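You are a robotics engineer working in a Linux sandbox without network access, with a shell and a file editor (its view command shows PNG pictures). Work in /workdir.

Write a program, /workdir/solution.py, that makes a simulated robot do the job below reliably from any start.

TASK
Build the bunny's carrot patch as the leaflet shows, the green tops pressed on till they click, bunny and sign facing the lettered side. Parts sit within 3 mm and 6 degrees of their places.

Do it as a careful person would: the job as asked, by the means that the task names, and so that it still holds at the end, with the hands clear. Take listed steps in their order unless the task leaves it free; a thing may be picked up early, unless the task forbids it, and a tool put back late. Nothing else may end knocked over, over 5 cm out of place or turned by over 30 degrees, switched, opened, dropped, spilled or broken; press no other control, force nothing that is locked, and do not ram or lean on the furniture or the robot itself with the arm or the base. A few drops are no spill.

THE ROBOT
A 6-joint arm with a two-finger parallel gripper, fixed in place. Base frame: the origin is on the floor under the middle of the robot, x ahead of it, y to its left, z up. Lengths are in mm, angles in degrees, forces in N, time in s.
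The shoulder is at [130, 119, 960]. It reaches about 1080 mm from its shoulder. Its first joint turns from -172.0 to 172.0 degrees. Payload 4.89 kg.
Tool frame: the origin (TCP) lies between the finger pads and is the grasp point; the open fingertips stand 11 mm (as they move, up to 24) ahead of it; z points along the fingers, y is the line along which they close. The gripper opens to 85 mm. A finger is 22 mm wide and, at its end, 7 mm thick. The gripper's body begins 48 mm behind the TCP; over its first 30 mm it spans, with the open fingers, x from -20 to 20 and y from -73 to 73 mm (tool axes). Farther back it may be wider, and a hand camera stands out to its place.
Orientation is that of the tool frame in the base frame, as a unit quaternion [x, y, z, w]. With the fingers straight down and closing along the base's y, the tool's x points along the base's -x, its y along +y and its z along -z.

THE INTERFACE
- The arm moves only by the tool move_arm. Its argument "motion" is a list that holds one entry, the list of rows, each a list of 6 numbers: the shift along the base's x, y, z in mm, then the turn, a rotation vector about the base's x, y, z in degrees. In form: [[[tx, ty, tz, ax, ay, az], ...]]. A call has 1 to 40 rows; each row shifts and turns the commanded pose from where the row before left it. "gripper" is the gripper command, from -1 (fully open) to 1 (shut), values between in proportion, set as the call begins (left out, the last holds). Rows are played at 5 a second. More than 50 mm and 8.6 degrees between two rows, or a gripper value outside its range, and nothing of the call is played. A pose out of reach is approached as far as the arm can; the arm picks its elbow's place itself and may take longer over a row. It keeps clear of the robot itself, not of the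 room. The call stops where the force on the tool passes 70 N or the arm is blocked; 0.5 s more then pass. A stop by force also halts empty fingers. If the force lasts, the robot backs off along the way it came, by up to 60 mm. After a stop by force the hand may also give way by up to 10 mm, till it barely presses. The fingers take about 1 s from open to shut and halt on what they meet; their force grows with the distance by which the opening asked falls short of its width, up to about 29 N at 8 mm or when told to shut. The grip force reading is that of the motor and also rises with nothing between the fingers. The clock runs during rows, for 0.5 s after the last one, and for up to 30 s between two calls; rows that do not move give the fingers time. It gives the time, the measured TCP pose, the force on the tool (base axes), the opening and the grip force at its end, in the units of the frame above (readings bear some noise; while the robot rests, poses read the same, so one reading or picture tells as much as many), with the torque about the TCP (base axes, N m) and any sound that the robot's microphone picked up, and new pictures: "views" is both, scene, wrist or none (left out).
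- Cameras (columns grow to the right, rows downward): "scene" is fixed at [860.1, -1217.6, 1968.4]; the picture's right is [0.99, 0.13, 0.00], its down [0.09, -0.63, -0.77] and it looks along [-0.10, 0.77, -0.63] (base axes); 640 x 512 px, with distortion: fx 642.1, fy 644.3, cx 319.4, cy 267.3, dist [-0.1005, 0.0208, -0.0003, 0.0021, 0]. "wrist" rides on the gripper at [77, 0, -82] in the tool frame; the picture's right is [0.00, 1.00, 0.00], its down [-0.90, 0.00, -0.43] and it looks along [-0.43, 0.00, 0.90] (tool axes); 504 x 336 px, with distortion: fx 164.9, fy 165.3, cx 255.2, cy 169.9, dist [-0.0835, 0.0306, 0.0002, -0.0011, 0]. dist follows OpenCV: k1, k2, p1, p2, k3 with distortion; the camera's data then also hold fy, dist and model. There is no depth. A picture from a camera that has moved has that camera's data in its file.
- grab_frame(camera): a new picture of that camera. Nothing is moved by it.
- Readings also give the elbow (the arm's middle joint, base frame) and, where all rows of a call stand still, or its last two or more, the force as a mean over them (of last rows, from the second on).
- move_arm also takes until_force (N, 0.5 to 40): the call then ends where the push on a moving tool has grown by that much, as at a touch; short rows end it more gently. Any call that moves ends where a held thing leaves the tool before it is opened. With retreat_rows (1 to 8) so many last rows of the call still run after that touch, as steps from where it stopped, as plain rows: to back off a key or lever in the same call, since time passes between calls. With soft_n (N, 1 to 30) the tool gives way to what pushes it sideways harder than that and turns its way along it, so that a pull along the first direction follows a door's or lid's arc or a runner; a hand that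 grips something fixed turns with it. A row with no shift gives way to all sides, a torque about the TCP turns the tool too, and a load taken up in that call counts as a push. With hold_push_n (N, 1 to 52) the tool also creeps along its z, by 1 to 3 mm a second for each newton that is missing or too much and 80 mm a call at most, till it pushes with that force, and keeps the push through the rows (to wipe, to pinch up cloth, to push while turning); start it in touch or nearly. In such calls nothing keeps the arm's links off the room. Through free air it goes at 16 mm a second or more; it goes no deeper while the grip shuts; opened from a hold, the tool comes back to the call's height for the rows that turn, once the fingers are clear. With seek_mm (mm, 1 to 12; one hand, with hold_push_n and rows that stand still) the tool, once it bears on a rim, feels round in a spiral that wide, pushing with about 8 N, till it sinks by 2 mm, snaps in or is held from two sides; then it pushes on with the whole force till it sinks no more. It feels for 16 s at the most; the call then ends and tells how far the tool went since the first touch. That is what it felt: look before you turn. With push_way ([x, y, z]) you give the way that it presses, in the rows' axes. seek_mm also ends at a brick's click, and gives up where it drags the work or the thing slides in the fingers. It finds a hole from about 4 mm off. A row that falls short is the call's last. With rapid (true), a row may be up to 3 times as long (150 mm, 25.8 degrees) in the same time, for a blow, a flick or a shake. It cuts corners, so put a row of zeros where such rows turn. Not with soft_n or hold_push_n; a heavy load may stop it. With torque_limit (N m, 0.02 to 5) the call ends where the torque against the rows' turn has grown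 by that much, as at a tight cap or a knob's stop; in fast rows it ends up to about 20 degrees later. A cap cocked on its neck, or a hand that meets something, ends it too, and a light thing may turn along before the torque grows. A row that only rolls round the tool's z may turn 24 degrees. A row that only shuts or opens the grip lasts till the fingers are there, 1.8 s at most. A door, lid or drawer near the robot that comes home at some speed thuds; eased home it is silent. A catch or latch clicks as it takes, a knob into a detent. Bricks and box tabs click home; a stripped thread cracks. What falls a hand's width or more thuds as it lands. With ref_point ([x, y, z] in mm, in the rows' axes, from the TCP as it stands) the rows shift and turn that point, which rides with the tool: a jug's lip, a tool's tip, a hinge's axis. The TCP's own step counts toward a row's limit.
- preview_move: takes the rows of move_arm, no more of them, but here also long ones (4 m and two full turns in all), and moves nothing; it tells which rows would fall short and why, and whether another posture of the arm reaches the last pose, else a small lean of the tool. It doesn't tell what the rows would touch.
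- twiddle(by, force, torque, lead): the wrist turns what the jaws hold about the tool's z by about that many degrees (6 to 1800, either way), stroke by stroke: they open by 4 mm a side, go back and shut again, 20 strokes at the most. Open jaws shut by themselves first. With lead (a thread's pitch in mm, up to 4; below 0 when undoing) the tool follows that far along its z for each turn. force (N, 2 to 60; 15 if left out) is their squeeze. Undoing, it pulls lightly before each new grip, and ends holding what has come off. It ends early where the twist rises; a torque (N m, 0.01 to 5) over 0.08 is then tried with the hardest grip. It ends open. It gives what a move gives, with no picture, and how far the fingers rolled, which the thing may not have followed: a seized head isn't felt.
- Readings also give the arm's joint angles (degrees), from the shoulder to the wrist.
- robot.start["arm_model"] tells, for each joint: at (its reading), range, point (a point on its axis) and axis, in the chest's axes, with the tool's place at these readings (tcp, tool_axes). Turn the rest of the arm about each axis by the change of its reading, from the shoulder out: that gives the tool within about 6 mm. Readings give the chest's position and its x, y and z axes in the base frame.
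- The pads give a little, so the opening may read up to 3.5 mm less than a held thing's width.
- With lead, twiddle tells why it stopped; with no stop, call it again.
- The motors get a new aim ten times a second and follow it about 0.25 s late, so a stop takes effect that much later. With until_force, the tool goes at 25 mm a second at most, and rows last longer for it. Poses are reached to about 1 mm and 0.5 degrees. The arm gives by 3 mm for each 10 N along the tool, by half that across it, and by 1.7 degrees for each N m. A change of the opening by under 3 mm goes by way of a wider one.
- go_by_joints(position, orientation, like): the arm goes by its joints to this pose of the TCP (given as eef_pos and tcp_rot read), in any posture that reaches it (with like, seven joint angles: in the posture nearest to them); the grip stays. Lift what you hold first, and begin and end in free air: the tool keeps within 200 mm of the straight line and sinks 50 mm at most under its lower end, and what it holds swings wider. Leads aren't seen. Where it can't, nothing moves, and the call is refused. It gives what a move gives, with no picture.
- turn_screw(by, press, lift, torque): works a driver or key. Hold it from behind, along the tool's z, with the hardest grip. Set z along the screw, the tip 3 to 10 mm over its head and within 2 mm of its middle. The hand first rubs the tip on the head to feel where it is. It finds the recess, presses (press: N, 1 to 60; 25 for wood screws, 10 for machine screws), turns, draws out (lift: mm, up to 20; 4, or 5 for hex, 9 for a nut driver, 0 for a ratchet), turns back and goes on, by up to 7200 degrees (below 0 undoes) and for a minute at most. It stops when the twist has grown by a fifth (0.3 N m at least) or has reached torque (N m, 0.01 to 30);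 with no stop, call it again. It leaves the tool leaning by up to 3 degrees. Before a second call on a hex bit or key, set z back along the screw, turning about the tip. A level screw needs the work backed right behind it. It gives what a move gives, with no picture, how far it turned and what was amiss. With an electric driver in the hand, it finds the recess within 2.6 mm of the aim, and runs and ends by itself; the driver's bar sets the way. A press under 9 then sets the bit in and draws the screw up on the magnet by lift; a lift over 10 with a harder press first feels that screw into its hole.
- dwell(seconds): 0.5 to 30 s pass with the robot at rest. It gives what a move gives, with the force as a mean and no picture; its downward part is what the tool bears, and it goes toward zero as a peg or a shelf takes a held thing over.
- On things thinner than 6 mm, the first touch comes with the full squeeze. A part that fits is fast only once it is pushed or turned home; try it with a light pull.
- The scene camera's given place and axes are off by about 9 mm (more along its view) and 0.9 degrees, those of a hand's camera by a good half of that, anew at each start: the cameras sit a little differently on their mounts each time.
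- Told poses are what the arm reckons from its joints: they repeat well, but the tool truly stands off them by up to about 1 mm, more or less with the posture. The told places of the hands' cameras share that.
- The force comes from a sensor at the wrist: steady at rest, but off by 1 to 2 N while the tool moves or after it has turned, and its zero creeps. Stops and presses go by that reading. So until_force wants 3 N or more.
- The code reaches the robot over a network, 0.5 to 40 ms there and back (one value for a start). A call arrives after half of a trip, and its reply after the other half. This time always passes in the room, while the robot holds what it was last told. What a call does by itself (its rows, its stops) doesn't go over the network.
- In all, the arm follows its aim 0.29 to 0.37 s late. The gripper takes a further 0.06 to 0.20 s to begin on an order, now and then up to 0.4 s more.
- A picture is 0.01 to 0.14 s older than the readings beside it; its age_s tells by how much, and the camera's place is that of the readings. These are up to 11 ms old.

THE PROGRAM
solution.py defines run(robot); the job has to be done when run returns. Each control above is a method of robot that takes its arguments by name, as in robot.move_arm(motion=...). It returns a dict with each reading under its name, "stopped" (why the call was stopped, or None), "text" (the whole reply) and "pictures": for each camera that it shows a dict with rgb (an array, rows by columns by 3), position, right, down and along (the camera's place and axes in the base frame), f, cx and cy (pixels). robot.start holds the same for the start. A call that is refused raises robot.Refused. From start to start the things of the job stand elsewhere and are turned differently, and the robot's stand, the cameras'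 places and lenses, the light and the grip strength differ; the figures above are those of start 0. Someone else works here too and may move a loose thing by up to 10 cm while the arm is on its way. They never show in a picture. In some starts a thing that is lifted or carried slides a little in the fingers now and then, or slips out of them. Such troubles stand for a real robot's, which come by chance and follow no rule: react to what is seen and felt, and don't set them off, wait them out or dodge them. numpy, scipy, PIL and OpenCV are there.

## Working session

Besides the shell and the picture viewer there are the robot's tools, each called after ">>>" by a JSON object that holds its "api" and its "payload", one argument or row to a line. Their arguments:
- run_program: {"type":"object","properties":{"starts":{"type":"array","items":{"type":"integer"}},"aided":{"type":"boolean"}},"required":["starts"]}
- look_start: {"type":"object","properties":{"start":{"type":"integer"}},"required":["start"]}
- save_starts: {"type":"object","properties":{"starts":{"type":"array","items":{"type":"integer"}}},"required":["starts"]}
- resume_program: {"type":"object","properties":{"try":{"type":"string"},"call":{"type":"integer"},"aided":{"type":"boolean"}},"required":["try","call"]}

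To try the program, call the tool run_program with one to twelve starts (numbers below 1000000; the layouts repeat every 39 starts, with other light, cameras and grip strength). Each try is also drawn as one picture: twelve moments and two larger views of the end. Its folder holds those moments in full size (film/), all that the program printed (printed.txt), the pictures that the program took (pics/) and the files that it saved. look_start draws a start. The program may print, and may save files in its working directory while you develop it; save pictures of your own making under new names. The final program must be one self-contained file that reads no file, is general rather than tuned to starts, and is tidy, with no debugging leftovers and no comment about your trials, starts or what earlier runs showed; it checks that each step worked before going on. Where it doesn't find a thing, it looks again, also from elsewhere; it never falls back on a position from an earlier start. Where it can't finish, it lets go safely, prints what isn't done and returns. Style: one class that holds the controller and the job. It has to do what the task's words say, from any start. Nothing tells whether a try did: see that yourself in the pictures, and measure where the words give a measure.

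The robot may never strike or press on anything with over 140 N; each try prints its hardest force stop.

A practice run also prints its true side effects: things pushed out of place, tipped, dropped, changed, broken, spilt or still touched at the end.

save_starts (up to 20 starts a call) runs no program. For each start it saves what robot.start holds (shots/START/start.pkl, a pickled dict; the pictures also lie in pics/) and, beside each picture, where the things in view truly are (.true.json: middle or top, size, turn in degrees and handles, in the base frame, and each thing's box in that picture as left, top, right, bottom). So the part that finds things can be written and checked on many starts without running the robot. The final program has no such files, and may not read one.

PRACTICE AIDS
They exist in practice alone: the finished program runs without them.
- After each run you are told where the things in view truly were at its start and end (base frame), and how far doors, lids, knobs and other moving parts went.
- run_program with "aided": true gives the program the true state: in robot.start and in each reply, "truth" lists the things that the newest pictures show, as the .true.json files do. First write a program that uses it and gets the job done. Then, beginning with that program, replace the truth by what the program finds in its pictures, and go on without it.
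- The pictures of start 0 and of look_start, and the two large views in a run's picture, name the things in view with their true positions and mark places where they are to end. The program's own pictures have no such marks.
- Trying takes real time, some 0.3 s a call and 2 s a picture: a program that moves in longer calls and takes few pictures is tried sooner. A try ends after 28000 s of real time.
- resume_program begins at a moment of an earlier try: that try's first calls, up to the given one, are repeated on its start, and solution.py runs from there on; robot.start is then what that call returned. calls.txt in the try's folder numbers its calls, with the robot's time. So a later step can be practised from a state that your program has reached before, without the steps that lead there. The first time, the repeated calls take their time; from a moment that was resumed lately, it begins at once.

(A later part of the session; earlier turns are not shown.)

```bash
cd /workdir; cat src/30_fit* src/35_search*
```

```text
    # ------------------------------------------------------------------ pictures

    def make_view(self, reply):
        """A picture of the hand camera with its lens, the tool's pose, and its colours in two forms."""
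        data = reply['pictures']['wrist']
        rgb = np.asarray(data['rgb'], np.float32)[..., :3]
        view = Record(rgb=rgb, tool=self.tool(), width=self.reply['width'],
                      focal=np.array([data['f'], data.get('fy', data['f'])]),
                      centre=np.array([data['cx'], data['cy']]), dist=np.array(data.get('dist', np.zeros(5)), float))
        view.linear = cv2.GaussianBlur((rgb / 255) ** 2, (0, 0), 0.6)
        view.log = np.log(cv2.GaussianBlur(rgb, (0, 0), 0.8) + 12)
        view.colours = {}
        return view

    def eye(self, view):
        return view.tool @ self.mount

    def project(self, view, points):
        """Pixels of points in the base frame; what the lens can't see lands far outside."""
        eye = self.eye(view)
        q = (points - eye[:3, 3]) @ eye[:3, :3]
        depth = np.maximum(q[..., 2], 1e-3)
        x, y = np.clip(q[..., 0] / depth, -4, 4), np.clip(q[..., 1] / depth, -4, 4)
        k1, k2, p1, p2, k3 = view.dist
        r = x * x + y * y
        gain = 1 + r * (k1 + r * (k2 + r * k3))
        uv = np.stack([x * gain + 2 * p1 * x * y + p2 * (r + 2 * x * x),
                       y * gain + p1 * (r + 2 * y * y) + 2 * p2 * x * y], -1) * view.focal + view.centre
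        limit = 1.5 * np.sum((np.array(view.rgb.shape[1::-1]) / 2 / view.focal) ** 2)
        uv[(q[..., 2] < 5) | (r > limit)] = -1000.0
        return uv

    @staticmethod
    def sample(image, uv, method=cv2.INTER_LINEAR):
        flat = np.asarray(uv, np.float32).reshape(-1, 2)
        count = len(flat)
        grid = np.zeros((count // 1024 + 1, 1024, 2), np.float32)
        grid.reshape(-1, 2)[:count] = flat
        values = cv2.remap(image, grid, None, method, borderMode=cv2.BORDER_REPLICATE)
        return values.reshape((-1,) + image.shape[2:])[:count].reshape(np.shape(uv)[:-1] + image.shape[2:])

    @staticmethod
    def inside(view, uv, margin=3):
        rows, columns = view.rgb.shape[:2]
        return (uv[..., 0] > margin) & (uv[..., 0] < columns - 1 - margin) & \
            (uv[..., 1] > margin) & (uv[..., 1] < rows - 1 - margin)

    def pose_in(self, view, thing):
        return view.tool @ thing.in_hand if thing.in_hand is not None else thing.pose

    def in_sight(self, view, points, skip=()):
        """Which points lie in the picture, screened neither by the hand nor by a known thing."""
        seen = self.inside(view, self.project(view, points))
        eye = self.eye(view)[:3, 3]
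        screens = [(self.pose_in(view, thing), self.shapes[thing.kind].solids) for thing in self.things
                   if thing not in skip]
        for pose, solids in screens + [(view.tool, self.finger_solids(view.width))]:
            if seen.any():
                back = np.linalg.inv(pose)
                seen[seen] = ~self.hidden(self.apply(back, eye), self.apply(back, points[seen]), solids)
        return seen

    def own_edges(self, view, thing):
        """The edge rows that the thing turns to the camera, with the outward side in columns 9 to 11."""
        shape, pose = self.shapes[thing.kind], self.pose_in(view, thing)
        eye = self.apply(np.linalg.inv(pose), self.eye(view)[:3, 3])
        edges = shape.edges
        sight = eye - edges[:, :3]
        sight /= np.linalg.norm(sight, axis=1)[:, None]
        first, second = np.sum(edges[:, 6:9] * sight, 1), np.sum(edges[:, 9:12] * sight, 1)
        mark = edges[:, 16] > 0
        outline = ~mark & (first * second < 0)
        sharp = np.sum(edges[:, 6:9] * edges[:, 9:12], 1) < 0.75
        crease = ~mark & sharp & (np.minimum(first, second) > 0.15)
        end_on = np.abs(np.sum(edges[:, 3:6] * sight, 1)) > 0.97
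        keep = (outline | crease | (mark & (first > 0.2))) & ~end_on
        edges, crease, mark = edges[keep], crease[keep], mark[keep]
        edges[~mark, 9:12] += edges[~mark, 6:9]
        beyond = eye + 3 * (edges[:, :3] + 0.5 * edges[:, 9:12] - eye)
        inner = ~mark & (crease | self.hidden(eye, beyond, shape.solids))
        edges[inner, 12:15] = 0
        edges[inner & (thing.kind not in HOLDERS), 15] *= 0.5
        edges[mark, 15] *= 2
        return edges[~self.hidden(eye, edges[:, :3], shape.solids)]

    def visible_edges(self, view, thing):
        """The thing's edge rows that show in the picture."""
        pose = self.pose_in(view, thing)
        edges = self.own_edges(view, thing) if thing.in_hand is None else thing.noted
        edges = edges[self.in_sight(view, self.apply(pose, edges[:, :3]), [thing])]
        if thing.in_hand is not None:
            return self.against_bed(view, self.apply(pose, edges[:, :3]), edges)
        for other in self.others(thing):
            if other.kind == thing.kind and thing.kind in ROUND:
                back = np.linalg.inv(other.pose)
                eye = self.apply(back, self.eye(view)[:3, 3])
                beyond = eye + 3 * (self.apply(back @ pose, edges[:, :3] + 0.5 * edges[:, 9:12]) - eye)
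                edges = edges[~self.hidden(eye, beyond, self.shapes[other.kind].solids)]
        return edges

    def against_bed(self, view, points, edges):
        """Edges of a held part: those before a post are dropped, those before a hole are lighter than it."""
        back = np.linalg.inv(self.bed.pose)
        eye, points = self.apply(back, self.eye(view)[:3, 3]), self.apply(back, points)
        fall = np.maximum(eye[2] - points[:, 2:], 1e-3)
        on_bed, on_posts = (eye + (points - eye) * (eye[2] - z) / fall for z in (BED_TOP, POST_TOP))
        holes = np.array(CARROT_HOLES + (SIGN_HOLE, BUNNY_HOLE))
        at_hole = np.linalg.norm(on_bed[:, None, :2] - holes, axis=2).min(1) < 22
        edges[at_hole & (points[:, 2] < BED_TOP + 40) & ~edges[:, 12:15].any(1), 12:15] = LIGHT
        at_post = np.all(np.abs(np.abs(on_posts[:, :2]) - (100, 66)) < 14, 1)
        return edges[~(at_post & (points[:, 2] < POST_TOP + 40))]

    def edge_geometry(self, view, thing, edges):
        """For edge rows: points, pixels, outward normals, pixel motion per mm, and weights."""
        pose = self.pose_in(view, thing)
        points = self.apply(pose, edges[:, :3])
        uv = self.project(view, points)
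        rate = np.stack([self.project(view, points + 0.1 * axis) - uv for axis in np.eye(3)], -1) / 0.1
        tangent = np.einsum('nij,nj->ni', rate, edges[:, 3:6] @ pose[:3, :3].T)
        size = np.linalg.norm(tangent, axis=1) + 1e-9
        normal = np.c_[tangent[:, 1], -tangent[:, 0]] / size[:, None]
        outward = np.einsum('nij,nj->ni', rate, edges[:, 9:12] @ pose[:3, :3].T)
        normal *= np.where(np.sum(normal * outward, 1) < 0, -1, 1)[:, None]
        return points, uv, normal, rate, edges[:, 15] * np.minimum(size, 1.5)

    @staticmethod
    def edge_strength(step, tint):
        """From 0 to 1: how much a step of log colour, inner less outer, looks like this edge."""
        size = np.linalg.norm(step, axis=-1)
        agree = np.sum(step * tint, -1) >= 0
        return size ** 2 / (size ** 2 + 0.12 ** 2) * np.where(agree, 1.0, 0.1)

    def find_edges(self, view, uv, normal, tint, reach):
        """Along each normal: the offset in pixels of the likeliest edge, and its strength."""
        offsets = np.arange(-np.ceil(reach) - 1.5, np.ceil(reach) + 1.6, 0.5)
        line = uv[:, None] + offsets[None, :, None] * normal[:, None]
        side = 0.7 * np.c_[-normal[:, 1], normal[:, 0]][:, None]
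        profile = (self.sample(view.linear, line + side, cv2.INTER_CUBIC) +
                   self.sample(view.linear, line - side, cv2.INTER_CUBIC)).clip(0) / 2
        size = np.linalg.norm(profile[:, :-2] - profile[:, 2:], axis=2)
        log = np.log(255 * np.sqrt(profile) + 12)
        step = 2 * (log[:, 1:-3] - log[:, 3:-1])
        strength, contrast = self.edge_strength(step, tint[:, None]), np.linalg.norm(step, axis=2)
        before, here, after = size[:, :-2], size[:, 1:-1], size[:, 2:]
        peak = (here >= before) & (here > after)
        where = offsets[2:-2] + 0.25 * (before - after) / np.minimum(before - 2 * here + after, -1e-9) * peak
        merit = peak * strength * np.sqrt(contrast)
        best = np.argmax(merit * np.exp(-0.5 * (where / (0.6 * reach)) ** 2), 1)
        index = np.arange(len(uv))
        return where[index, best], (peak * strength)[index, best]

    @staticmethod
    def twist_rate(points, frame):
        """How points move per mm and degree of a shift and turn in a frame's own axes."""
        axes = frame[:3, :3].T
        turn = np.radians(np.cross(axes[None], (points - frame[:3, 3])[:, None]))
        return np.concatenate([np.broadcast_to(axes, turn.shape), turn], 1).transpose(0, 2, 1)

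    def nudge(self, thing, change, pivot):
        """Moves the thing's estimate by a shift and turn about a frame that rides on it."""
        motion = pivot @ self.twist(change[:3], change[3:]) @ np.linalg.inv(pivot)
        if thing.in_hand is not None:
            thing.in_hand = thing.in_hand @ motion
        else:
            self.shift(thing, thing.pose @ motion)

    def shift(self, thing, pose):
        """Sets a thing's estimate; what stands in it goes along."""
        for rider in self.riders(thing):
            self.shift(rider, pose @ np.linalg.inv(thing.pose) @ rider.pose)
        thing.pose = pose

    def riders(self, thing):
        return [other for other in self.things if other.holder is thing]

    def align(self, views, thing, spread, pivot=np.eye(4), tries=1500):
        """Coarse search round the estimate for the pose whose edges meet those of the pictures."""
        spread = np.array(spread, float)
        for scale in (1.0, 0.35):
            changes = self.random.uniform(-1, 1, (tries, 6)) * spread * scale
            changes[0] = 0
            score = np.zeros(tries)
            for view in views:
                edges = self.visible_edges(view, thing)
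                if not len(edges):
                    continue
                share = max(1, len(edges) * len(views) // 500)
                edges = edges[::share]
                points, uv, normal, rate, weight = self.edge_geometry(view, thing, edges)
                motion = rate @ self.twist_rate(points, self.pose_in(view, thing) @ pivot)
                moved = uv + np.einsum('nij,hj->hni', motion, changes)
                span = 1.0 + scale
                step = self.sample(view.log, moved - span * normal) - self.sample(view.log, moved + span * normal)
                score += share * self.edge_strength(step / span, edges[:, 12:15]) @ weight
            score *= 1 - 0.02 * np.sum((changes / np.maximum(spread, 1e-6)) ** 2, 1)
            self.nudge(thing, changes[np.argmax(score)], pivot)

    def refine(self, views, thing, spread, pivot=np.eye(4), mount_spread=None, reaches=(3, 2, 1.5, 1.2, 1.2)):
        """Least squares on edges for a thing's pose and, if asked, the hand camera's mount.

        The spreads are the expected errors of the estimates. Gives the share of the edges that were
        met, the amount of edge in sight and the remaining uncertainty of the pose.
        """
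        jitter = [0.3, 0.3, 0.3, 0.03, 0.03, 0.03] if len(views) > 1 and thing.in_hand is None else np.zeros(6)
        prior = np.r_[spread, np.zeros(6) if mount_spread is None else mount_spread, np.tile(jitter, len(views))]
        prior = 1 / np.maximum(prior, 1e-4) ** 2
        total, sighted = np.zeros(len(prior)), []
        met, amount, normal_matrix = 0.0, 0.0, np.diag(prior)
        for count, reach in enumerate(reaches):
            if count in (0, 2):
                sighted = [self.visible_edges(view, thing) for view in views]
            rows, misses, weights, amount = [], [], [], 0.0
            for k, (view, edges) in enumerate(zip(views, sighted)):
                if not len(edges):
                    continue
                points, uv, normal, rate, weight = self.edge_geometry(view, thing, edges)
                across = np.einsum('ni,nij->nj', normal, rate)[:, None]
                row = np.zeros((len(uv), len(prior)))
                row[:, :6] = (across @ self.twist_rate(points, self.pose_in(view, thing) @ pivot))[:, 0]
                camera = -(across @ self.twist_rate(points, self.eye(view)))[:, 0]
                row[:, 6:12] = camera
                own = slice(12 + 6 * k, 18 + 6 * k)
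                row[:, own] = camera
                uv = uv + (camera @ total[own])[:, None] * normal
                miss, strength = self.find_edges(view, uv, normal, edges[:, 12:15], reach)
                rows.append(row)
                misses.append(miss)
                weights.append(weight * strength)
                amount += weight.sum()
            if not rows:
                return Record(support=0.0, amount=0.0, error=np.array(spread, float))
            rows, misses, weights = np.vstack(rows), np.concatenate(misses), np.concatenate(weights)
            change = np.zeros(len(prior))
            for _ in range(6):
                trust = weights / (1 + ((misses - rows @ change) / (0.3 * reach)) ** 2) ** 2 / 0.6 ** 2
                normal_matrix = rows.T @ (rows * trust[:, None]) + np.diag(prior)
                change = np.linalg.solve(normal_matrix, rows.T @ (trust * misses) - prior * total)
            met = weights[np.abs(misses - rows @ change) < 0.7].sum()
            total += change
            self.nudge(thing, change[:6] * (np.array(spread) > 0), pivot)
            if mount_spread is not None:
                self.mount = self.mount @ self.twist(change[6:9], change[9:12])
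        return Record(support=met / amount, amount=amount, error=np.sqrt(np.diag(np.linalg.inv(normal_matrix)))[:6])

    # ------------------------------------------------------------------ finding things by their colours

    @staticmethod
    def hues(view):
        log = np.log(cv2.GaussianBlur(view.rgb, (0, 0), 0.9) + 4)
        return np.stack([log[..., 0] - log[..., 1], log[..., 2] - log[..., 1], log[..., 1]], -1)

    def learn_green(self, views):
        """Takes the table's green, the commonest greenish colour, as the measure for all colours."""
        hues = np.concatenate([self.hues(view)[::2, ::2].reshape(-1, 3) for view in views])
        weight = np.clip(-hues[:, 0] - hues[:, 1] - 0.12, 0, 0.12) * (hues[:, 2] > np.log(55))
        counts, reds, blues = np.histogram2d(hues[:, 0], hues[:, 1], 100, ((-0.6, 0.4), (-0.6, 0.4)), weights=weight)
        red, blue = np.unravel_index(np.argmax(cv2.GaussianBlur(counts, (0, 0), 1.5)), counts.shape)
        near = np.hypot(hues[:, 0] - reds[red] - 0.005, hues[:, 1] - blues[blue] - 0.005) < 0.035
        self.green = np.median(hues[near & (weight > 0)], 0)

    def colour_map(self, view, name):
        if name not in view.colours:
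            red, blue, red_spread, blue_spread, dark, light = COLOURS[name]
            hues = self.hues(view) - self.green
            distance = ((hues[..., 0] - red) / red_spread) ** 2 + ((hues[..., 1] - blue) / blue_spread) ** 2
            lit = np.clip(np.minimum(hues[..., 2] - dark, light - hues[..., 2]) / 0.15 + 0.5, 0, 1)
            view.colours[name] = (lit / (1 + (distance / 2.5) ** 2)).astype(np.float32)
        return view.colours[name]

    def open_area(self, view, screens):
        """A mask of the picture that is 0 on the hand and on the given things."""
        mask = np.ones(view.rgb.shape[:2], np.uint8)
        bodies = [(self.pose_in(view, thing), self.shapes[thing.kind].solids) for thing in screens]
        for pose, solids in bodies + [(view.tool, self.finger_solids(view.width))]:
            for body in solids:
                uv = self.project(view, self.apply(pose, body.outline))
                uv = uv[uv[:, 0] > -999].round().astype(np.int32)
                if len(uv) > 2:
                    cv2.fillConvexPoly(mask, cv2.convexHull(uv), 0)
        mask[[0, -1]] = mask[:, [0, -1]] = 0
        return cv2.erode(mask, np.ones((3, 3), np.uint8)).astype(np.float32)

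    def colour_score(self, views, masks, probes, poses):
        """For each pose: how well the probes meet their colours, 1 at best."""
        score = np.zeros(len(poses))
        for colour, share, local in probes:
            points = np.einsum('nij,kj->nki', poses[:, :3, :3], local) + poses[:, None, :3, 3]
            met, amount = np.full(len(poses), 0.15 * (share < 0)), np.full(len(poses), 0.15)
            for view, mask in zip(views, masks):
                uv = self.project(view, points)
                distance = np.linalg.norm(poses[:, :3, 3] - self.eye(view)[:3, 3], axis=1)
                weight = self.sample(mask, uv) * np.minimum(450 / distance, 1)[:, None] ** 2 / len(local)
                met += np.sum(weight * self.sample(self.colour_map(view, colour), uv), 1)
                amount += weight.sum(1)
            score += abs(share) * np.log(0.05 + 0.95 * (met / amount if share > 0 else 1 - met / amount))
        return np.exp(score / sum(abs(share) for _, share, _ in probes))

    def colour_at(self, views, masks, colour, points, radius):
        """For each point: how well the colour shows close round it."""
        poses = np.tile(np.eye(4), (len(points), 1, 1))
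        poses[:, :3, 3] = points
        return self.colour_score(views, masks, [(colour, 1.0, self.lathe(((radius, 0),), 3))], poses)

    def scatter(self, pose, spread, count, pivot):
        """Random poses round this one; the spread is along the base's axes, about the pivot point."""
        changes = self.random.normal(size=(count, 6)) * spread
        changes[0] = 0
        turns, middle = Rotation.from_rotvec(changes[:, 3:], degrees=True).as_matrix(), self.apply(pose, pivot)
        poses = np.tile(pose, (count, 1, 1))
        poses[:, :3, :3] = turns @ pose[:3, :3]
        poses[:, :3, 3] = turns @ (pose[:3, 3] - middle) + middle + changes[:, :3]
        return poses

    def candidates(self, views, thing, centre, radius, yaws, screens):
        """The likeliest poses, by colour, of a thing that stands on the table within a circle: (score, pose)."""
        shape, back = self.shapes[thing.kind], np.linalg.inv(thing.pose)
        probes = list(shape.probes)
        for rider in self.riders(thing):
            probes += [(colour, 0.15 * share, self.apply(back @ rider.pose, local))
                       for colour, share, local in self.shapes[rider.kind].probes]
        masks = [self.open_area(view, screens) for view in views]
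        step = float(np.clip(shape.high[0] / 8, 6, 14))
        offsets, (colour, _, (core, *_)) = np.arange(-radius, radius + 1, step), probes[0]
        cells = self.grid(offsets + centre[0], offsets + centre[1], (self.table + core[2],))
        cells = cells[np.linalg.norm(cells[:, :2] - centre[:2], axis=1) <= radius]
        seen = self.colour_at(views, masks, colour, cells, step / 2)
        likely = cells[np.argsort(-seen)[:min(np.sum(seen > 0.2), 2500)]]
        trials = np.repeat([self.pose(yaw=yaw) for yaw in yaws], len(likely), 0)
        trials[:, :3, 3] = np.tile(likely, (len(yaws), 1)) - trials[:, :3, :3] @ core
        scores = self.colour_score(views, masks, probes, trials) if len(trials) else np.zeros(0)
        spread, found = np.array([step / 2, step / 2, 0, 0, 0, 6.0 * (len(yaws) > 1)]), []
        while len(found) < 4 and len(scores) and scores.max() > 0.25:
            pose = first = trials[np.argmax(scores)]
            for scale in (1.0, 1.0, 0.5, 0.3):
                poses = self.scatter(pose, scale * spread, 200, core)
                fine = self.colour_score(views, masks, probes, poses)
                pose = poses[np.argmax(fine)]
            found.append((fine.max(), pose))
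            apart = np.linalg.norm(trials[:, :3, 3] - first[:3, 3], axis=1) > 5 * step
            turned = np.einsum('nij,ij->n', trials[:, :3, :3], first[:3, :3]) < 1 + 2 * np.cos(np.radians(40))
            trials, scores = trials[apart | turned], scores[apart | turned]
        return sorted(found, key=lambda entry: -entry[0])
```

```bash
cd /workdir; cat src/40_arm* src/50_survey*
```

```text
    # ------------------------------------------------------------------ the arm

    @staticmethod
    def joints_for(tool):
        """Turn, shoulder, elbow, pitch, side lean and roll for a tool pose, and the reach to spare."""
        axis = tool[:3, 2]
        wrist = tool[:3, 3] - HAND * axis - SHOULDER
        turn = np.arctan2(wrist[1], wrist[0]) - np.arcsin(OFFSET / max(np.hypot(*wrist[:2]), OFFSET))
        out, left = np.array([np.cos(turn), np.sin(turn), 0]), np.array([-np.sin(turn), np.cos(turn), 0])
        back = np.cross(left, axis)
        back /= np.linalg.norm(back)
        u, v = (wrist + WRIST * back) @ out, wrist[2] + WRIST * back[2]
        span = np.hypot(u, v)
        elbow = np.arccos(np.clip((span ** 2 - UPPER_ARM ** 2 - FOREARM ** 2) / (2 * UPPER_ARM * FOREARM), -1, 1))
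        shoulder = np.arctan2(v, u) + np.arctan2(FOREARM * np.sin(elbow), UPPER_ARM + FOREARM * np.cos(elbow))
        roll = np.arctan2(np.cross(back, tool[:3, 0]) @ axis, back @ tool[:3, 0])
        angles = turn, shoulder, elbow, np.arctan2(axis @ out, -axis[2]), np.arcsin(axis @ left), roll
        return np.degrees(angles), UPPER_ARM + FOREARM - span

    @staticmethod
    def arm_at(joints):
        """The tool pose at these joints, and points along the wrist and forearm."""
        turn, shoulder, elbow, pitch, side, roll = np.radians(joints)
        out, left = np.array([np.cos(turn), np.sin(turn), 0]), np.array([-np.sin(turn), np.cos(turn), 0])
        up = np.array([0, 0, 1.0])
        knee = SHOULDER + UPPER_ARM * (np.cos(shoulder) * out + np.sin(shoulder) * up)
        end = knee + FOREARM * (np.cos(shoulder - elbow) * out + np.sin(shoulder - elbow) * up)
        axis = np.cos(side) * (np.sin(pitch) * out - np.cos(pitch) * up) + np.sin(side) * left
        back = -np.cos(pitch) * out - np.sin(pitch) * up
        wrist = end + OFFSET * left - WRIST * back
        across = np.cos(roll) * back + np.sin(roll) * np.cross(axis, back)
        tool = np.eye(4)
        tool[:3] = np.c_[across, np.cross(axis, across), axis, wrist + HAND * axis]
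        links = [end + part * (knee - end) for part in (0.1, 0.2, 0.3)]
        links += [end + part * left for part in (-25, 15, 55, 95, OFFSET)]
        links += [wrist + part * back for part in (0, 50, 125)] + [wrist + part * axis for part in (-25, 40, 75)]
        return tool, np.array(links)

    def reachable(self, tool):
        """Whether the arm takes this pose with its joints in range and clear of its own stand."""
        (turn, _, elbow, pitch, side, roll), room = self.joints_for(tool)
        near = min(np.linalg.norm((self.apply(tool, (0, 0, -back)) - SHOULDER)[:2]) for back in (0, HAND))
        return room >= SPARE_REACH and near > LEAST_RADIUS and pitch > -55 and \
            bool(np.all(np.abs([turn, elbow, side, roll]) < (98, 150, 65, 168)))

    def hand_spheres(self, width):
        """Spheres (x, y, z, radius) in the tool frame that cover the hand and its camera."""
        y, tip = width / 2, self.finger_tip(width)
        shut = np.radians(47 * (1 - width / 85) - 7)
        spheres = [(80, 0, -98, 32), (50, 0, -115, 30), (0, 0, -68, 24), (0, 0, -100, 43), (0, 0, -130, 46)]
        pad = ((y, tip), (y + 7.5, tip), (y + 11, tip - 6), (y + 14, tip - 13), (y + 14, tip - 22),
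               (y + 15, tip - 32), (y, tip - 12), (y, tip - 25))
        outer = np.linspace((y + 25.5, tip - 51), (30.6 + 31.7 * np.cos(shut), 31.7 * np.sin(shut) - 83.5), 6)
        inner = np.linspace((y + 7.5, tip - 44), (13, -77.5), 5)
        for side in (-1, 1):
            spheres += [(x, side * u, z, 0) for u, z in pad for x in (-11, -5.5, 0, 5.5, 11)]
            spheres += [(x, side * u, z, 8) for u, z in outer for x in (-7.5, 7.5)]
            spheres += [(x, side * u, z, 7) for u, z in inner for x in (-14, 0, 14)]
        return np.array(spheres, float)

    def clearance(self, tools, width, load=None, things=None):
        """The least gap between the arm, with its load (kind, pose in the hand), and the table and things."""
        spheres = self.hand_spheres(width)
        points, radii = [], []
        for tool in tools:
            links = self.arm_at(self.joints_for(tool)[0])[1]
            points += [self.apply(tool, spheres[:, :3]), links]
            radii += [spheres[:, 3], np.full(len(links), LINK_RADIUS)]
        points, radii = np.vstack(points), np.concatenate(radii)
        gap = np.min(points[:, 2] - radii) - self.table
        if load is not None:
            edges = self.shapes[load[0]].edges
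            body = np.vstack([self.apply(tool @ load[1], edges[::len(edges) // 120 + 1, :3]) for tool in tools])
            points, radii = np.vstack([points, body]), np.r_[radii, np.zeros(len(body))]
        return min(gap, self.gaps(points, radii, self.others() if things is None else things).min())

    def others(self, *skipped):
        """The known things that are neither in the hand nor among the skipped ones."""
        return [thing for thing in self.things if thing.in_hand is None and thing not in skipped]

    def gaps(self, points, radii, things):
        """For each sphere, the gap to the nearest of the things; below 0 where it is inside."""
        gaps = np.full(len(points), 200.0)
        for thing in things:
            for block in self.shapes[thing.kind].blocks:
                gaps = np.minimum(gaps, self.block_gaps(points, thing.pose, block) - radii)
        return gaps

    @staticmethod
    def block_gaps(points, pose, block):
        def distance(a, b):
            return np.hypot(np.maximum(a, 0), np.maximum(b, 0)) + np.minimum(np.maximum(a, b), 0)

        frame, half, corner = pose @ block[0], *block[1:]
        x, y, z = (np.abs((points - frame[:3, 3]) @ frame[:3, :3]) - half).T
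        return distance(distance(x, y) - corner, z)

    def within_reach(self, tool):
        """The pose, drawn in towards the base as far as the arm's length asks."""
        tool = tool.copy()
        inward = np.r_[SHOULDER[:2] - tool[:2, 3], 0]
        for _ in range(4):
            lack = SPARE_REACH + 0.5 - self.joints_for(tool)[1]
            if lack > 0:
                tool[:3, 3] += 1.1 * lack * inward / np.linalg.norm(inward)
        return tool

    def drawn_back(self, tool):
        return self.within_reach(tool @ self.pose(z=-DRAW_BACK))

    def column(self, tool, load=None, draw_back=0.0):
        """Poses from this one up, till hand and load are above all the parts; the hand first draws back so far."""
        points = self.hand_spheres(40)
        lowest = np.min(self.apply(tool, points[:, :3])[:, 2] - points[:, 3])
        if load is not None:
            lowest = min(lowest, self.apply(tool @ load[1], self.shapes[load[0]].edges[:, :3])[:, 2].min())
        rise = max(self.table + ABOVE_PARTS - lowest, 0.0)
        poses = []
        for way in (0, 6, 12, 20, 30, DRAW_BACK, 56, 72, 90, 110, 135):
            back = min(way, draw_back)
            poses.append(self.pose(z=way - back) @ tool @ self.pose(z=-back))
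            if poses[-1][2, 3] >= tool[2, 3] + rise:
                break
        poses[-1] = self.pose(z=tool[2, 3] + rise - poses[-1][2, 3]) @ poses[-1]
        return [self.within_reach(pose) for pose in poses]

    def sweep(self, stops):
        """Tool poses one row apart along which the joints run evenly from stop to stop."""
        poses = []
        for start, goal in zip(stops, stops[1:]):
            first, last = self.joints_for(start)[0], self.joints_for(goal)[0]
            fine = [self.arm_at(first + part * (last - first))[0] for part in np.linspace(0, 1, 9)]
            steps = np.array([self.row(a, b) for a, b in zip(fine, fine[1:])])
            size = np.maximum(np.linalg.norm(steps[:, :3], axis=1) / ROW_SHIFT,
                              np.linalg.norm(steps[:, 3:], axis=1) / ROW_TURN)
            count = int(np.ceil(1.05 * 8 * size.max() + 1e-6))
            poses += [self.arm_at(first + k / count * (last - first))[0] for k in range(1, count)] + [goal]
        return poses

    def route(self, start, goal, width, load=None):
        """A free way between two poses above the parts; a higher and nearer one if need be."""
        wanted = min(25.0, self.clearance([start, goal], width, load) - 1.0)
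        best, best_gap = None, 2.0
        detours = [()] + [((rise, draw),) for rise, draw in ((30, 0), (40, 60), (90, 60), (120, 140), (200, 220))]
        for detour in detours:
            stops = [start]
            for rise, draw in detour:
                for tool in (start, goal):
                    inward = SHOULDER[:2] - tool[:2, 3]
                    radius = np.linalg.norm(inward)
                    shift = inward / radius * np.clip(radius - 380, 0, draw)
                    stops.append(self.within_reach(self.pose(*shift, rise) @ tool))
            poses = self.sweep(stops + [goal])
            gap = self.clearance(poses, width, load)
            if gap >= wanted:
                return poses
            if gap > best_gap:
                best, best_gap = poses, gap
        return best

    # ------------------------------------------------------------------ moving

    def tool(self):
        tool = np.eye(4)
        tool[:3, :3] = Rotation.from_quat(self.reply['tcp_rot']).as_matrix()
        tool[:3, 3] = self.reply['eef_pos']
        return tool

    def load(self):
        return None if self.held is None else (self.held.kind, self.held.in_hand)

    @staticmethod
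    def row(start, goal):
        turn = Rotation.from_matrix(goal[:3, :3] @ start[:3, :3].T).as_rotvec(degrees=True)
        return np.r_[goal[:3, 3] - start[:3, 3], turn]

    def play(self, rows, **options):
        """Plays the rows and keeps the commanded pose, which the tool meets within the arm's dead band."""
        try:
            self.reply = self.robot.move_arm(motion=[[[float(v) for v in row] for row in rows]], **options)
        except self.robot.Refused as refusal:
            raise Trouble(f'a move was refused: {refusal}') from refusal
        self.clicked |= any(word in str(self.reply.get('heard')) for word in ('snap', 'click'))
        tool, command = self.tool(), self.command.copy()
        for row in rows:
            command[:3, :3] = self.twist(turn=row[3:])[:3, :3] @ command[:3, :3]
            command[:3, 3] += row[:3]
        if self.reply['stopped']:
            command[2, 3] = tool[2, 3]
        lag = self.untwist(np.linalg.inv(tool) @ command)
        lag = np.clip(lag, -DEAD_BAND, DEAD_BAND) * np.all(np.abs(lag) < 4 * DEAD_BAND)
        self.command = tool @ self.twist(lag[:3], lag[3:])
        if self.held is not None and self.reply['width'] < 0.4 * self.held.grasp.width:
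            thing, self.held = self.held, None
            thing.pose, thing.in_hand = tool @ thing.in_hand, None
            raise Missing(thing)
        return self.reply['stopped']

    def follow(self, poses, step=ROW_SHIFT, **options):
        """Moves through the poses. Gives the reason if the arm stopped on the way."""
        poses = list(poses)
        while poses:
            rows, last = [], self.command
            while poses and len(rows) < 39:
                row = self.row(last, poses[0])
                count = int(max(1, np.ceil(np.linalg.norm(row[:3]) / step), np.ceil(np.linalg.norm(row[3:]) / ROW_TURN)))
                taken = min(count, 39 - len(rows))
                rows += [row / count] * taken
                if taken == count:
                    last = poses.pop(0)
            if self.play(rows + [np.zeros(6)], **options):
                return self.reply['stopped']
        return None

    def way_to(self, goal):
        """Poses that lead up from here and above the parts to a pose that is above them too."""
        way_up = self.column(self.command, self.load())
        poses = self.route(way_up[-1], goal, self.reply['width'], self.load())
        return None if poses is None else way_up[1:-1:2] + way_up[-1:] + poses

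    def go(self, poses, step=ROW_SHIFT, slack=6.0):
        if self.follow(poses, step):
            raise Trouble('the arm stopped on its way: ' + str(self.reply['stopped']))
        if np.linalg.norm(self.row(self.tool(), poses[-1])) > slack:
            raise Trouble('the arm fell short of its aim')

    def travel(self, goal):
        poses = self.way_to(goal)
        if poses is None:
            raise Trouble('there is no free way for the arm')
        self.go(poses)

    def set_width(self, width):
        self.play([np.zeros(6)], gripper=float(np.clip(1 - 2 * width / 85, -1, 1)))

    def look(self):
        return self.make_view(self.robot.grab_frame(camera='wrist'))
    # ------------------------------------------------------------------ the survey

    def new_thing(self, kind, pose=np.eye(4), holder=None, depth=0.0):
        thing = Record(kind=kind, pose=pose.copy(), holder=holder, depth=depth, in_hand=None, noted=None, grasp=None,
                       seats=[], lost=False, front_known=SYMMETRY.get(kind) != 360)
        self.things.append(thing)
        return thing

    def forget(self, thing):
        self.things = [other for other in self.things if other is not thing and other.holder is not thing]

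    def bearing(self, point):
        return float(np.degrees(np.arctan2(point[1] - SHOULDER[1], point[0] - SHOULDER[0])))

    def view_from_above(self, bearing, radius):
        self.travel(self.pose(SHOULDER[0], 0, self.table + 360, bearing) @ self.twist((radius, 0, 0), (0, -12, 0)) @ DOWN)
        return self.look()

    def viewpoint(self, target, heading, slope, distance):
        """A tool pose above the parts whose camera sees the target along a heading, sloped from upright."""
        tool = self.pose(*target, heading) @ self.twist(turn=(0, 15 - slope, 0)) @ DOWN
        sight = np.array([-np.sin(np.radians(15)), 0, np.cos(np.radians(15))])
        tool = tool @ self.pose(*(-distance * sight - self.mount[:3, 3]))
        return self.column(self.within_reach(tool), self.load())[-1]

    def view_of(self, target, headings, slope=15.0, distance=270.0):
        """A picture of the target along the first heading that the arm can take, if any."""
        for heading, farther in itertools.product(headings, (0, 50, 110)):
            tool = self.viewpoint(target, heading, slope, distance + farther)
            if self.reachable(tool) and self.clearance([tool], self.reply['width'], self.load()) > 22:
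                poses = self.way_to(tool)
                if poses is not None:
                    self.go(poses, slack=np.inf)
                    return self.look()
        return None

    def fit(self, views, thing, spread, pivot=np.eye(4)):
        """Coarse search and least squares on the thing's edges, round its estimate."""
        self.align(views, thing, spread, pivot, 600)
        return self.refine(views, thing, spread, pivot)

    def nearest(self, views, thing, count):
        """The views that show the thing largest."""
        points = self.apply(thing.pose, self.shapes[thing.kind].probes[0][2])
        sizes = [self.in_sight(view, points, [thing] + self.riders(thing)).mean() /
                 np.linalg.norm(self.eye(view)[:3, 3] - points[0]) for view in views]
        return [views[k] for k in np.argsort(sizes)[::-1][:count]]

    def locate(self, views, thing, centre, radius, yaws, screens=()):
        """Finds a thing that stands on the table: by its colours first, then by its edges."""
        before, best, best_merit = thing.pose, None, 0.0
        reach = self.shapes[thing.kind].high[0]
        spread = (4, 4, 0, 0, 0, 0 if thing.kind == 'carrot' else float(np.clip(250 / reach, 2, 14)))
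        found = self.candidates(views, thing, centre, radius, yaws, screens)
        if found and self.riders(thing) and np.ptp(yaws) > 180:
            found += [(found[0][0], pose) for pose in self.turns(found[0][1], 90)[1:]]
        for score, pose in found:
            self.shift(thing, pose)
            if score < 0.3 or self.overlaps(thing):
                continue
            near = self.nearest(views, thing, 3)
            support = self.fit(near, thing, spread).support
            riding = [self.backing(near, rider) for rider in self.riders(thing)]
            merit = score + support + (3 * np.mean(riding) if riding else 0)
            if support > 0.35 and merit > best_merit:
                best, best_merit = thing.pose, merit
        self.shift(thing, before if best is None else best)
        return best is not None

    def backing(self, views, thing):
        """How well the pictures bear out a part at its estimate, by edges and by colour."""
        before, masks = thing.pose, [self.open_area(view, ()) for view in views]
        support = self.refine(views, thing, (0.5, 0.5, 0.3, 0.3, 0.1, 0.3)).support
        self.shift(thing, before)
        return support + 0.5 * self.colour_score(views, masks, self.shapes[thing.kind].probes, before[None])[0]

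    def overlaps(self, thing):
        """Whether the thing's foot would lie inside another thing."""
        foot = self.apply(thing.pose, [(0, 0, 10)])
        return self.gaps(foot, 0, self.others(thing, *self.riders(thing)))[0] < 3

    def find_bed_and_leaflet(self):
        """Looks over the table from high up, from more places till both show."""
        tool = self.tool()
        self.follow([self.pose(z=max(0.0, self.table + 330 - tool[2, 3])) @ tool])
        bearings = (35, 0, -35) if self.bearing(tool[:3, 3]) > 0 else (-35, 0, 35)
        for extra, radius in ((bearings, 470), ((15, -18, -55), 530), ((-80, 65), 470)):
            self.overview += [self.view_from_above(bearing, radius) for bearing in extra]
            self.learn_green(self.overview)
            self.things = []
            for kind, yaws in (('bed', range(0, 180, 12)), ('leaflet', range(-168, 0, 6))):
                screens, thing = list(self.things), self.new_thing(kind)
                found = self.candidates(self.overview, thing, (450, 0), 750, yaws, screens)
                if not found or found[0][0] < 0.55:
                    break
                thing.pose = found[0][1]
            else:
                self.bed, self.leaflet = self.things
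                return
        raise Trouble('the bed or the leaflet is not to be seen')

    def calibrate(self):
        """Finds the hand camera's true mount, and the bed, from views all round the bed."""
        bed, views, poses = self.bed, [], []
        middle = self.apply(bed.pose, (0, 0, BED_TOP))
        for turn, slope in ((-140, 15), (-70, 35), (0, 45), (0, 0), (70, 35), (140, 15)):
            headings = self.bearing(middle) + turn * np.array([1, 0.8, 0.6])
            views.append(self.view_of(middle, headings, slope, 250))
        views = [view for view in views if view is not None]
        if len(views) < 3:
            raise Trouble('the bed can not be seen from enough sides')
        self.solve_mount(views)
        self.overview += views

    def solve_mount(self, views):
        bed, corners = self.bed, self.box(-100, 100, -66, 66, 0, POST_TOP)
        for reach in (16, 5):
            start, seen = bed.pose, []
            for view in views:
                bed.pose = start
                self.align([view], bed, (reach, reach, reach, 0, 0, reach / 4), tries=3000)
                support = self.fit([view], bed, (3, 3, 3, 1, 1, 1)).support
                seen.append((view, support, self.apply(np.linalg.inv(self.eye(view)) @ bed.pose, corners)))
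            off = self.untwist(np.linalg.inv(self.told_mount) @ self.mount)

            def misses(x):
                mount, pose = self.mount @ self.twist(x[:3], x[3:6]), start @ self.pose(*x[6:])
                gaps = [support ** 2 * (self.apply(view.tool @ mount, points) - self.apply(pose, corners))
                        for view, support, points in seen]
                return np.r_[np.ravel(gaps), (off + x[:6]) / MOUNT_SPREAD, (pose[2, 3] - TABLE) / 4]

            x = least_squares(misses, np.zeros(10), loss='soft_l1', f_scale=0.7).x
            self.mount, bed.pose = self.mount @ self.twist(x[:3], x[3:6]), start @ self.pose(*x[6:])
            if self.hole_darkness(views, bed.pose @ self.pose(yaw=180)) > self.hole_darkness(views, bed.pose):
                bed.pose = bed.pose @ self.pose(yaw=180)
        for _ in range(3):
            fit = self.refine(views, bed, (2, 2, 2, 0, 0, 1), mount_spread=MOUNT_SPREAD, reaches=(2, 1.5, 1.2, 1.2))
        if fit.support < 0.5:
            raise Trouble('the pictures of the bed do not agree')
        self.table = bed.pose[2, 3]
        self.leaflet.pose[2, 3] = self.table

    def hole_darkness(self, views, pose):
        """How much darker the bed's holes are than their mirror places; the three round ones are in front."""
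        holes = np.array([(x + u, y + v, BED_TOP) for x, y in CARROT_HOLES + (BUNNY_HOLE,)
                          for u, v in ((0, 0), (6, 0), (-6, 0), (0, 6), (0, -6))])
        return -np.mean([self.sample(view.log, self.project(view, self.apply(pose, holes))) for view in views])

    def find_holders(self):
        """Finds the two holders with the parts in them, and places the leaflet more exactly."""
        self.fit(self.nearest(self.overview, self.leaflet, 4), self.leaflet, (16, 16, 0, 0, 0, 3))
        self.rack, self.tray = self.new_thing('rack'), self.new_thing('tray')
        for y, kind in RACK_SLOTS:
            self.new_thing(kind, self.pose(0, y, HOLDER_FLOOR), self.rack, RACK_TOP - HOLDER_FLOOR)
        for x, y in TRAY_PEGS:
            self.new_thing('top', self.pose(x, y, TRAY_TOP), self.tray, PEG_LENGTH)
        self.new_thing('sign', self.pose(*TRAY_SIGN, HOLDER_FLOOR), self.tray, TRAY_TOP - HOLDER_FLOOR)
        for holder in (self.tray, self.rack):
            for bearing in (None, -55, 55, -20, 20):
                if bearing is not None:
                    self.overview.append(self.view_from_above(bearing, 560))
                if self.locate(self.overview, holder, (450, 0), 750, range(0, 360, 12)):
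                    break
            else:
                raise Trouble('a parts holder is not to be seen')

    def find_loose_parts(self):
        """Finds the carrots and the bunny, which stand or lie anywhere round the bed and the holders."""
        missing, middle = ['carrot'] * 3 + ['bunny'], self.tray.pose[:3, 3]
        bearing = self.bearing(middle)
        rounds = ((((-90, 120), 0), ((130, 90), 30), ((130, -130), -30), ((-70, -170), 0)),
                  (((0, 0), 90), ((0, 0), -90), ((220, 0), 0), ((0, 300), 0)), (((0, 520), 0), ((0, -300), 40)))
        for places in rounds:
            for (x, y), turn in places:
                target = self.apply(self.pose(*middle, bearing), (x, y, 40))
                view = self.view_of(target, bearing + np.array([turn, 0, -40, 40]), 15, 300)
                self.overview += [view] if view is not None else []
            for kind in list(missing):
                screens, thing = list(self.things), self.new_thing(kind)
                yaws = (0,) if kind == 'carrot' else range(0, 180, 20)
                if self.locate(self.overview, thing, self.bed.pose[:3, 3], 800, yaws, screens):
                    missing.remove(kind)
                else:
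                    self.forget(thing)
            if not missing:
                return
        for kind in missing:
            thing = self.new_thing(kind, self.tray.pose)
            if not self.spot(self.overview, thing, self.fallen_poses(self.overview, thing, middle, 500)):
                self.search(thing)
```

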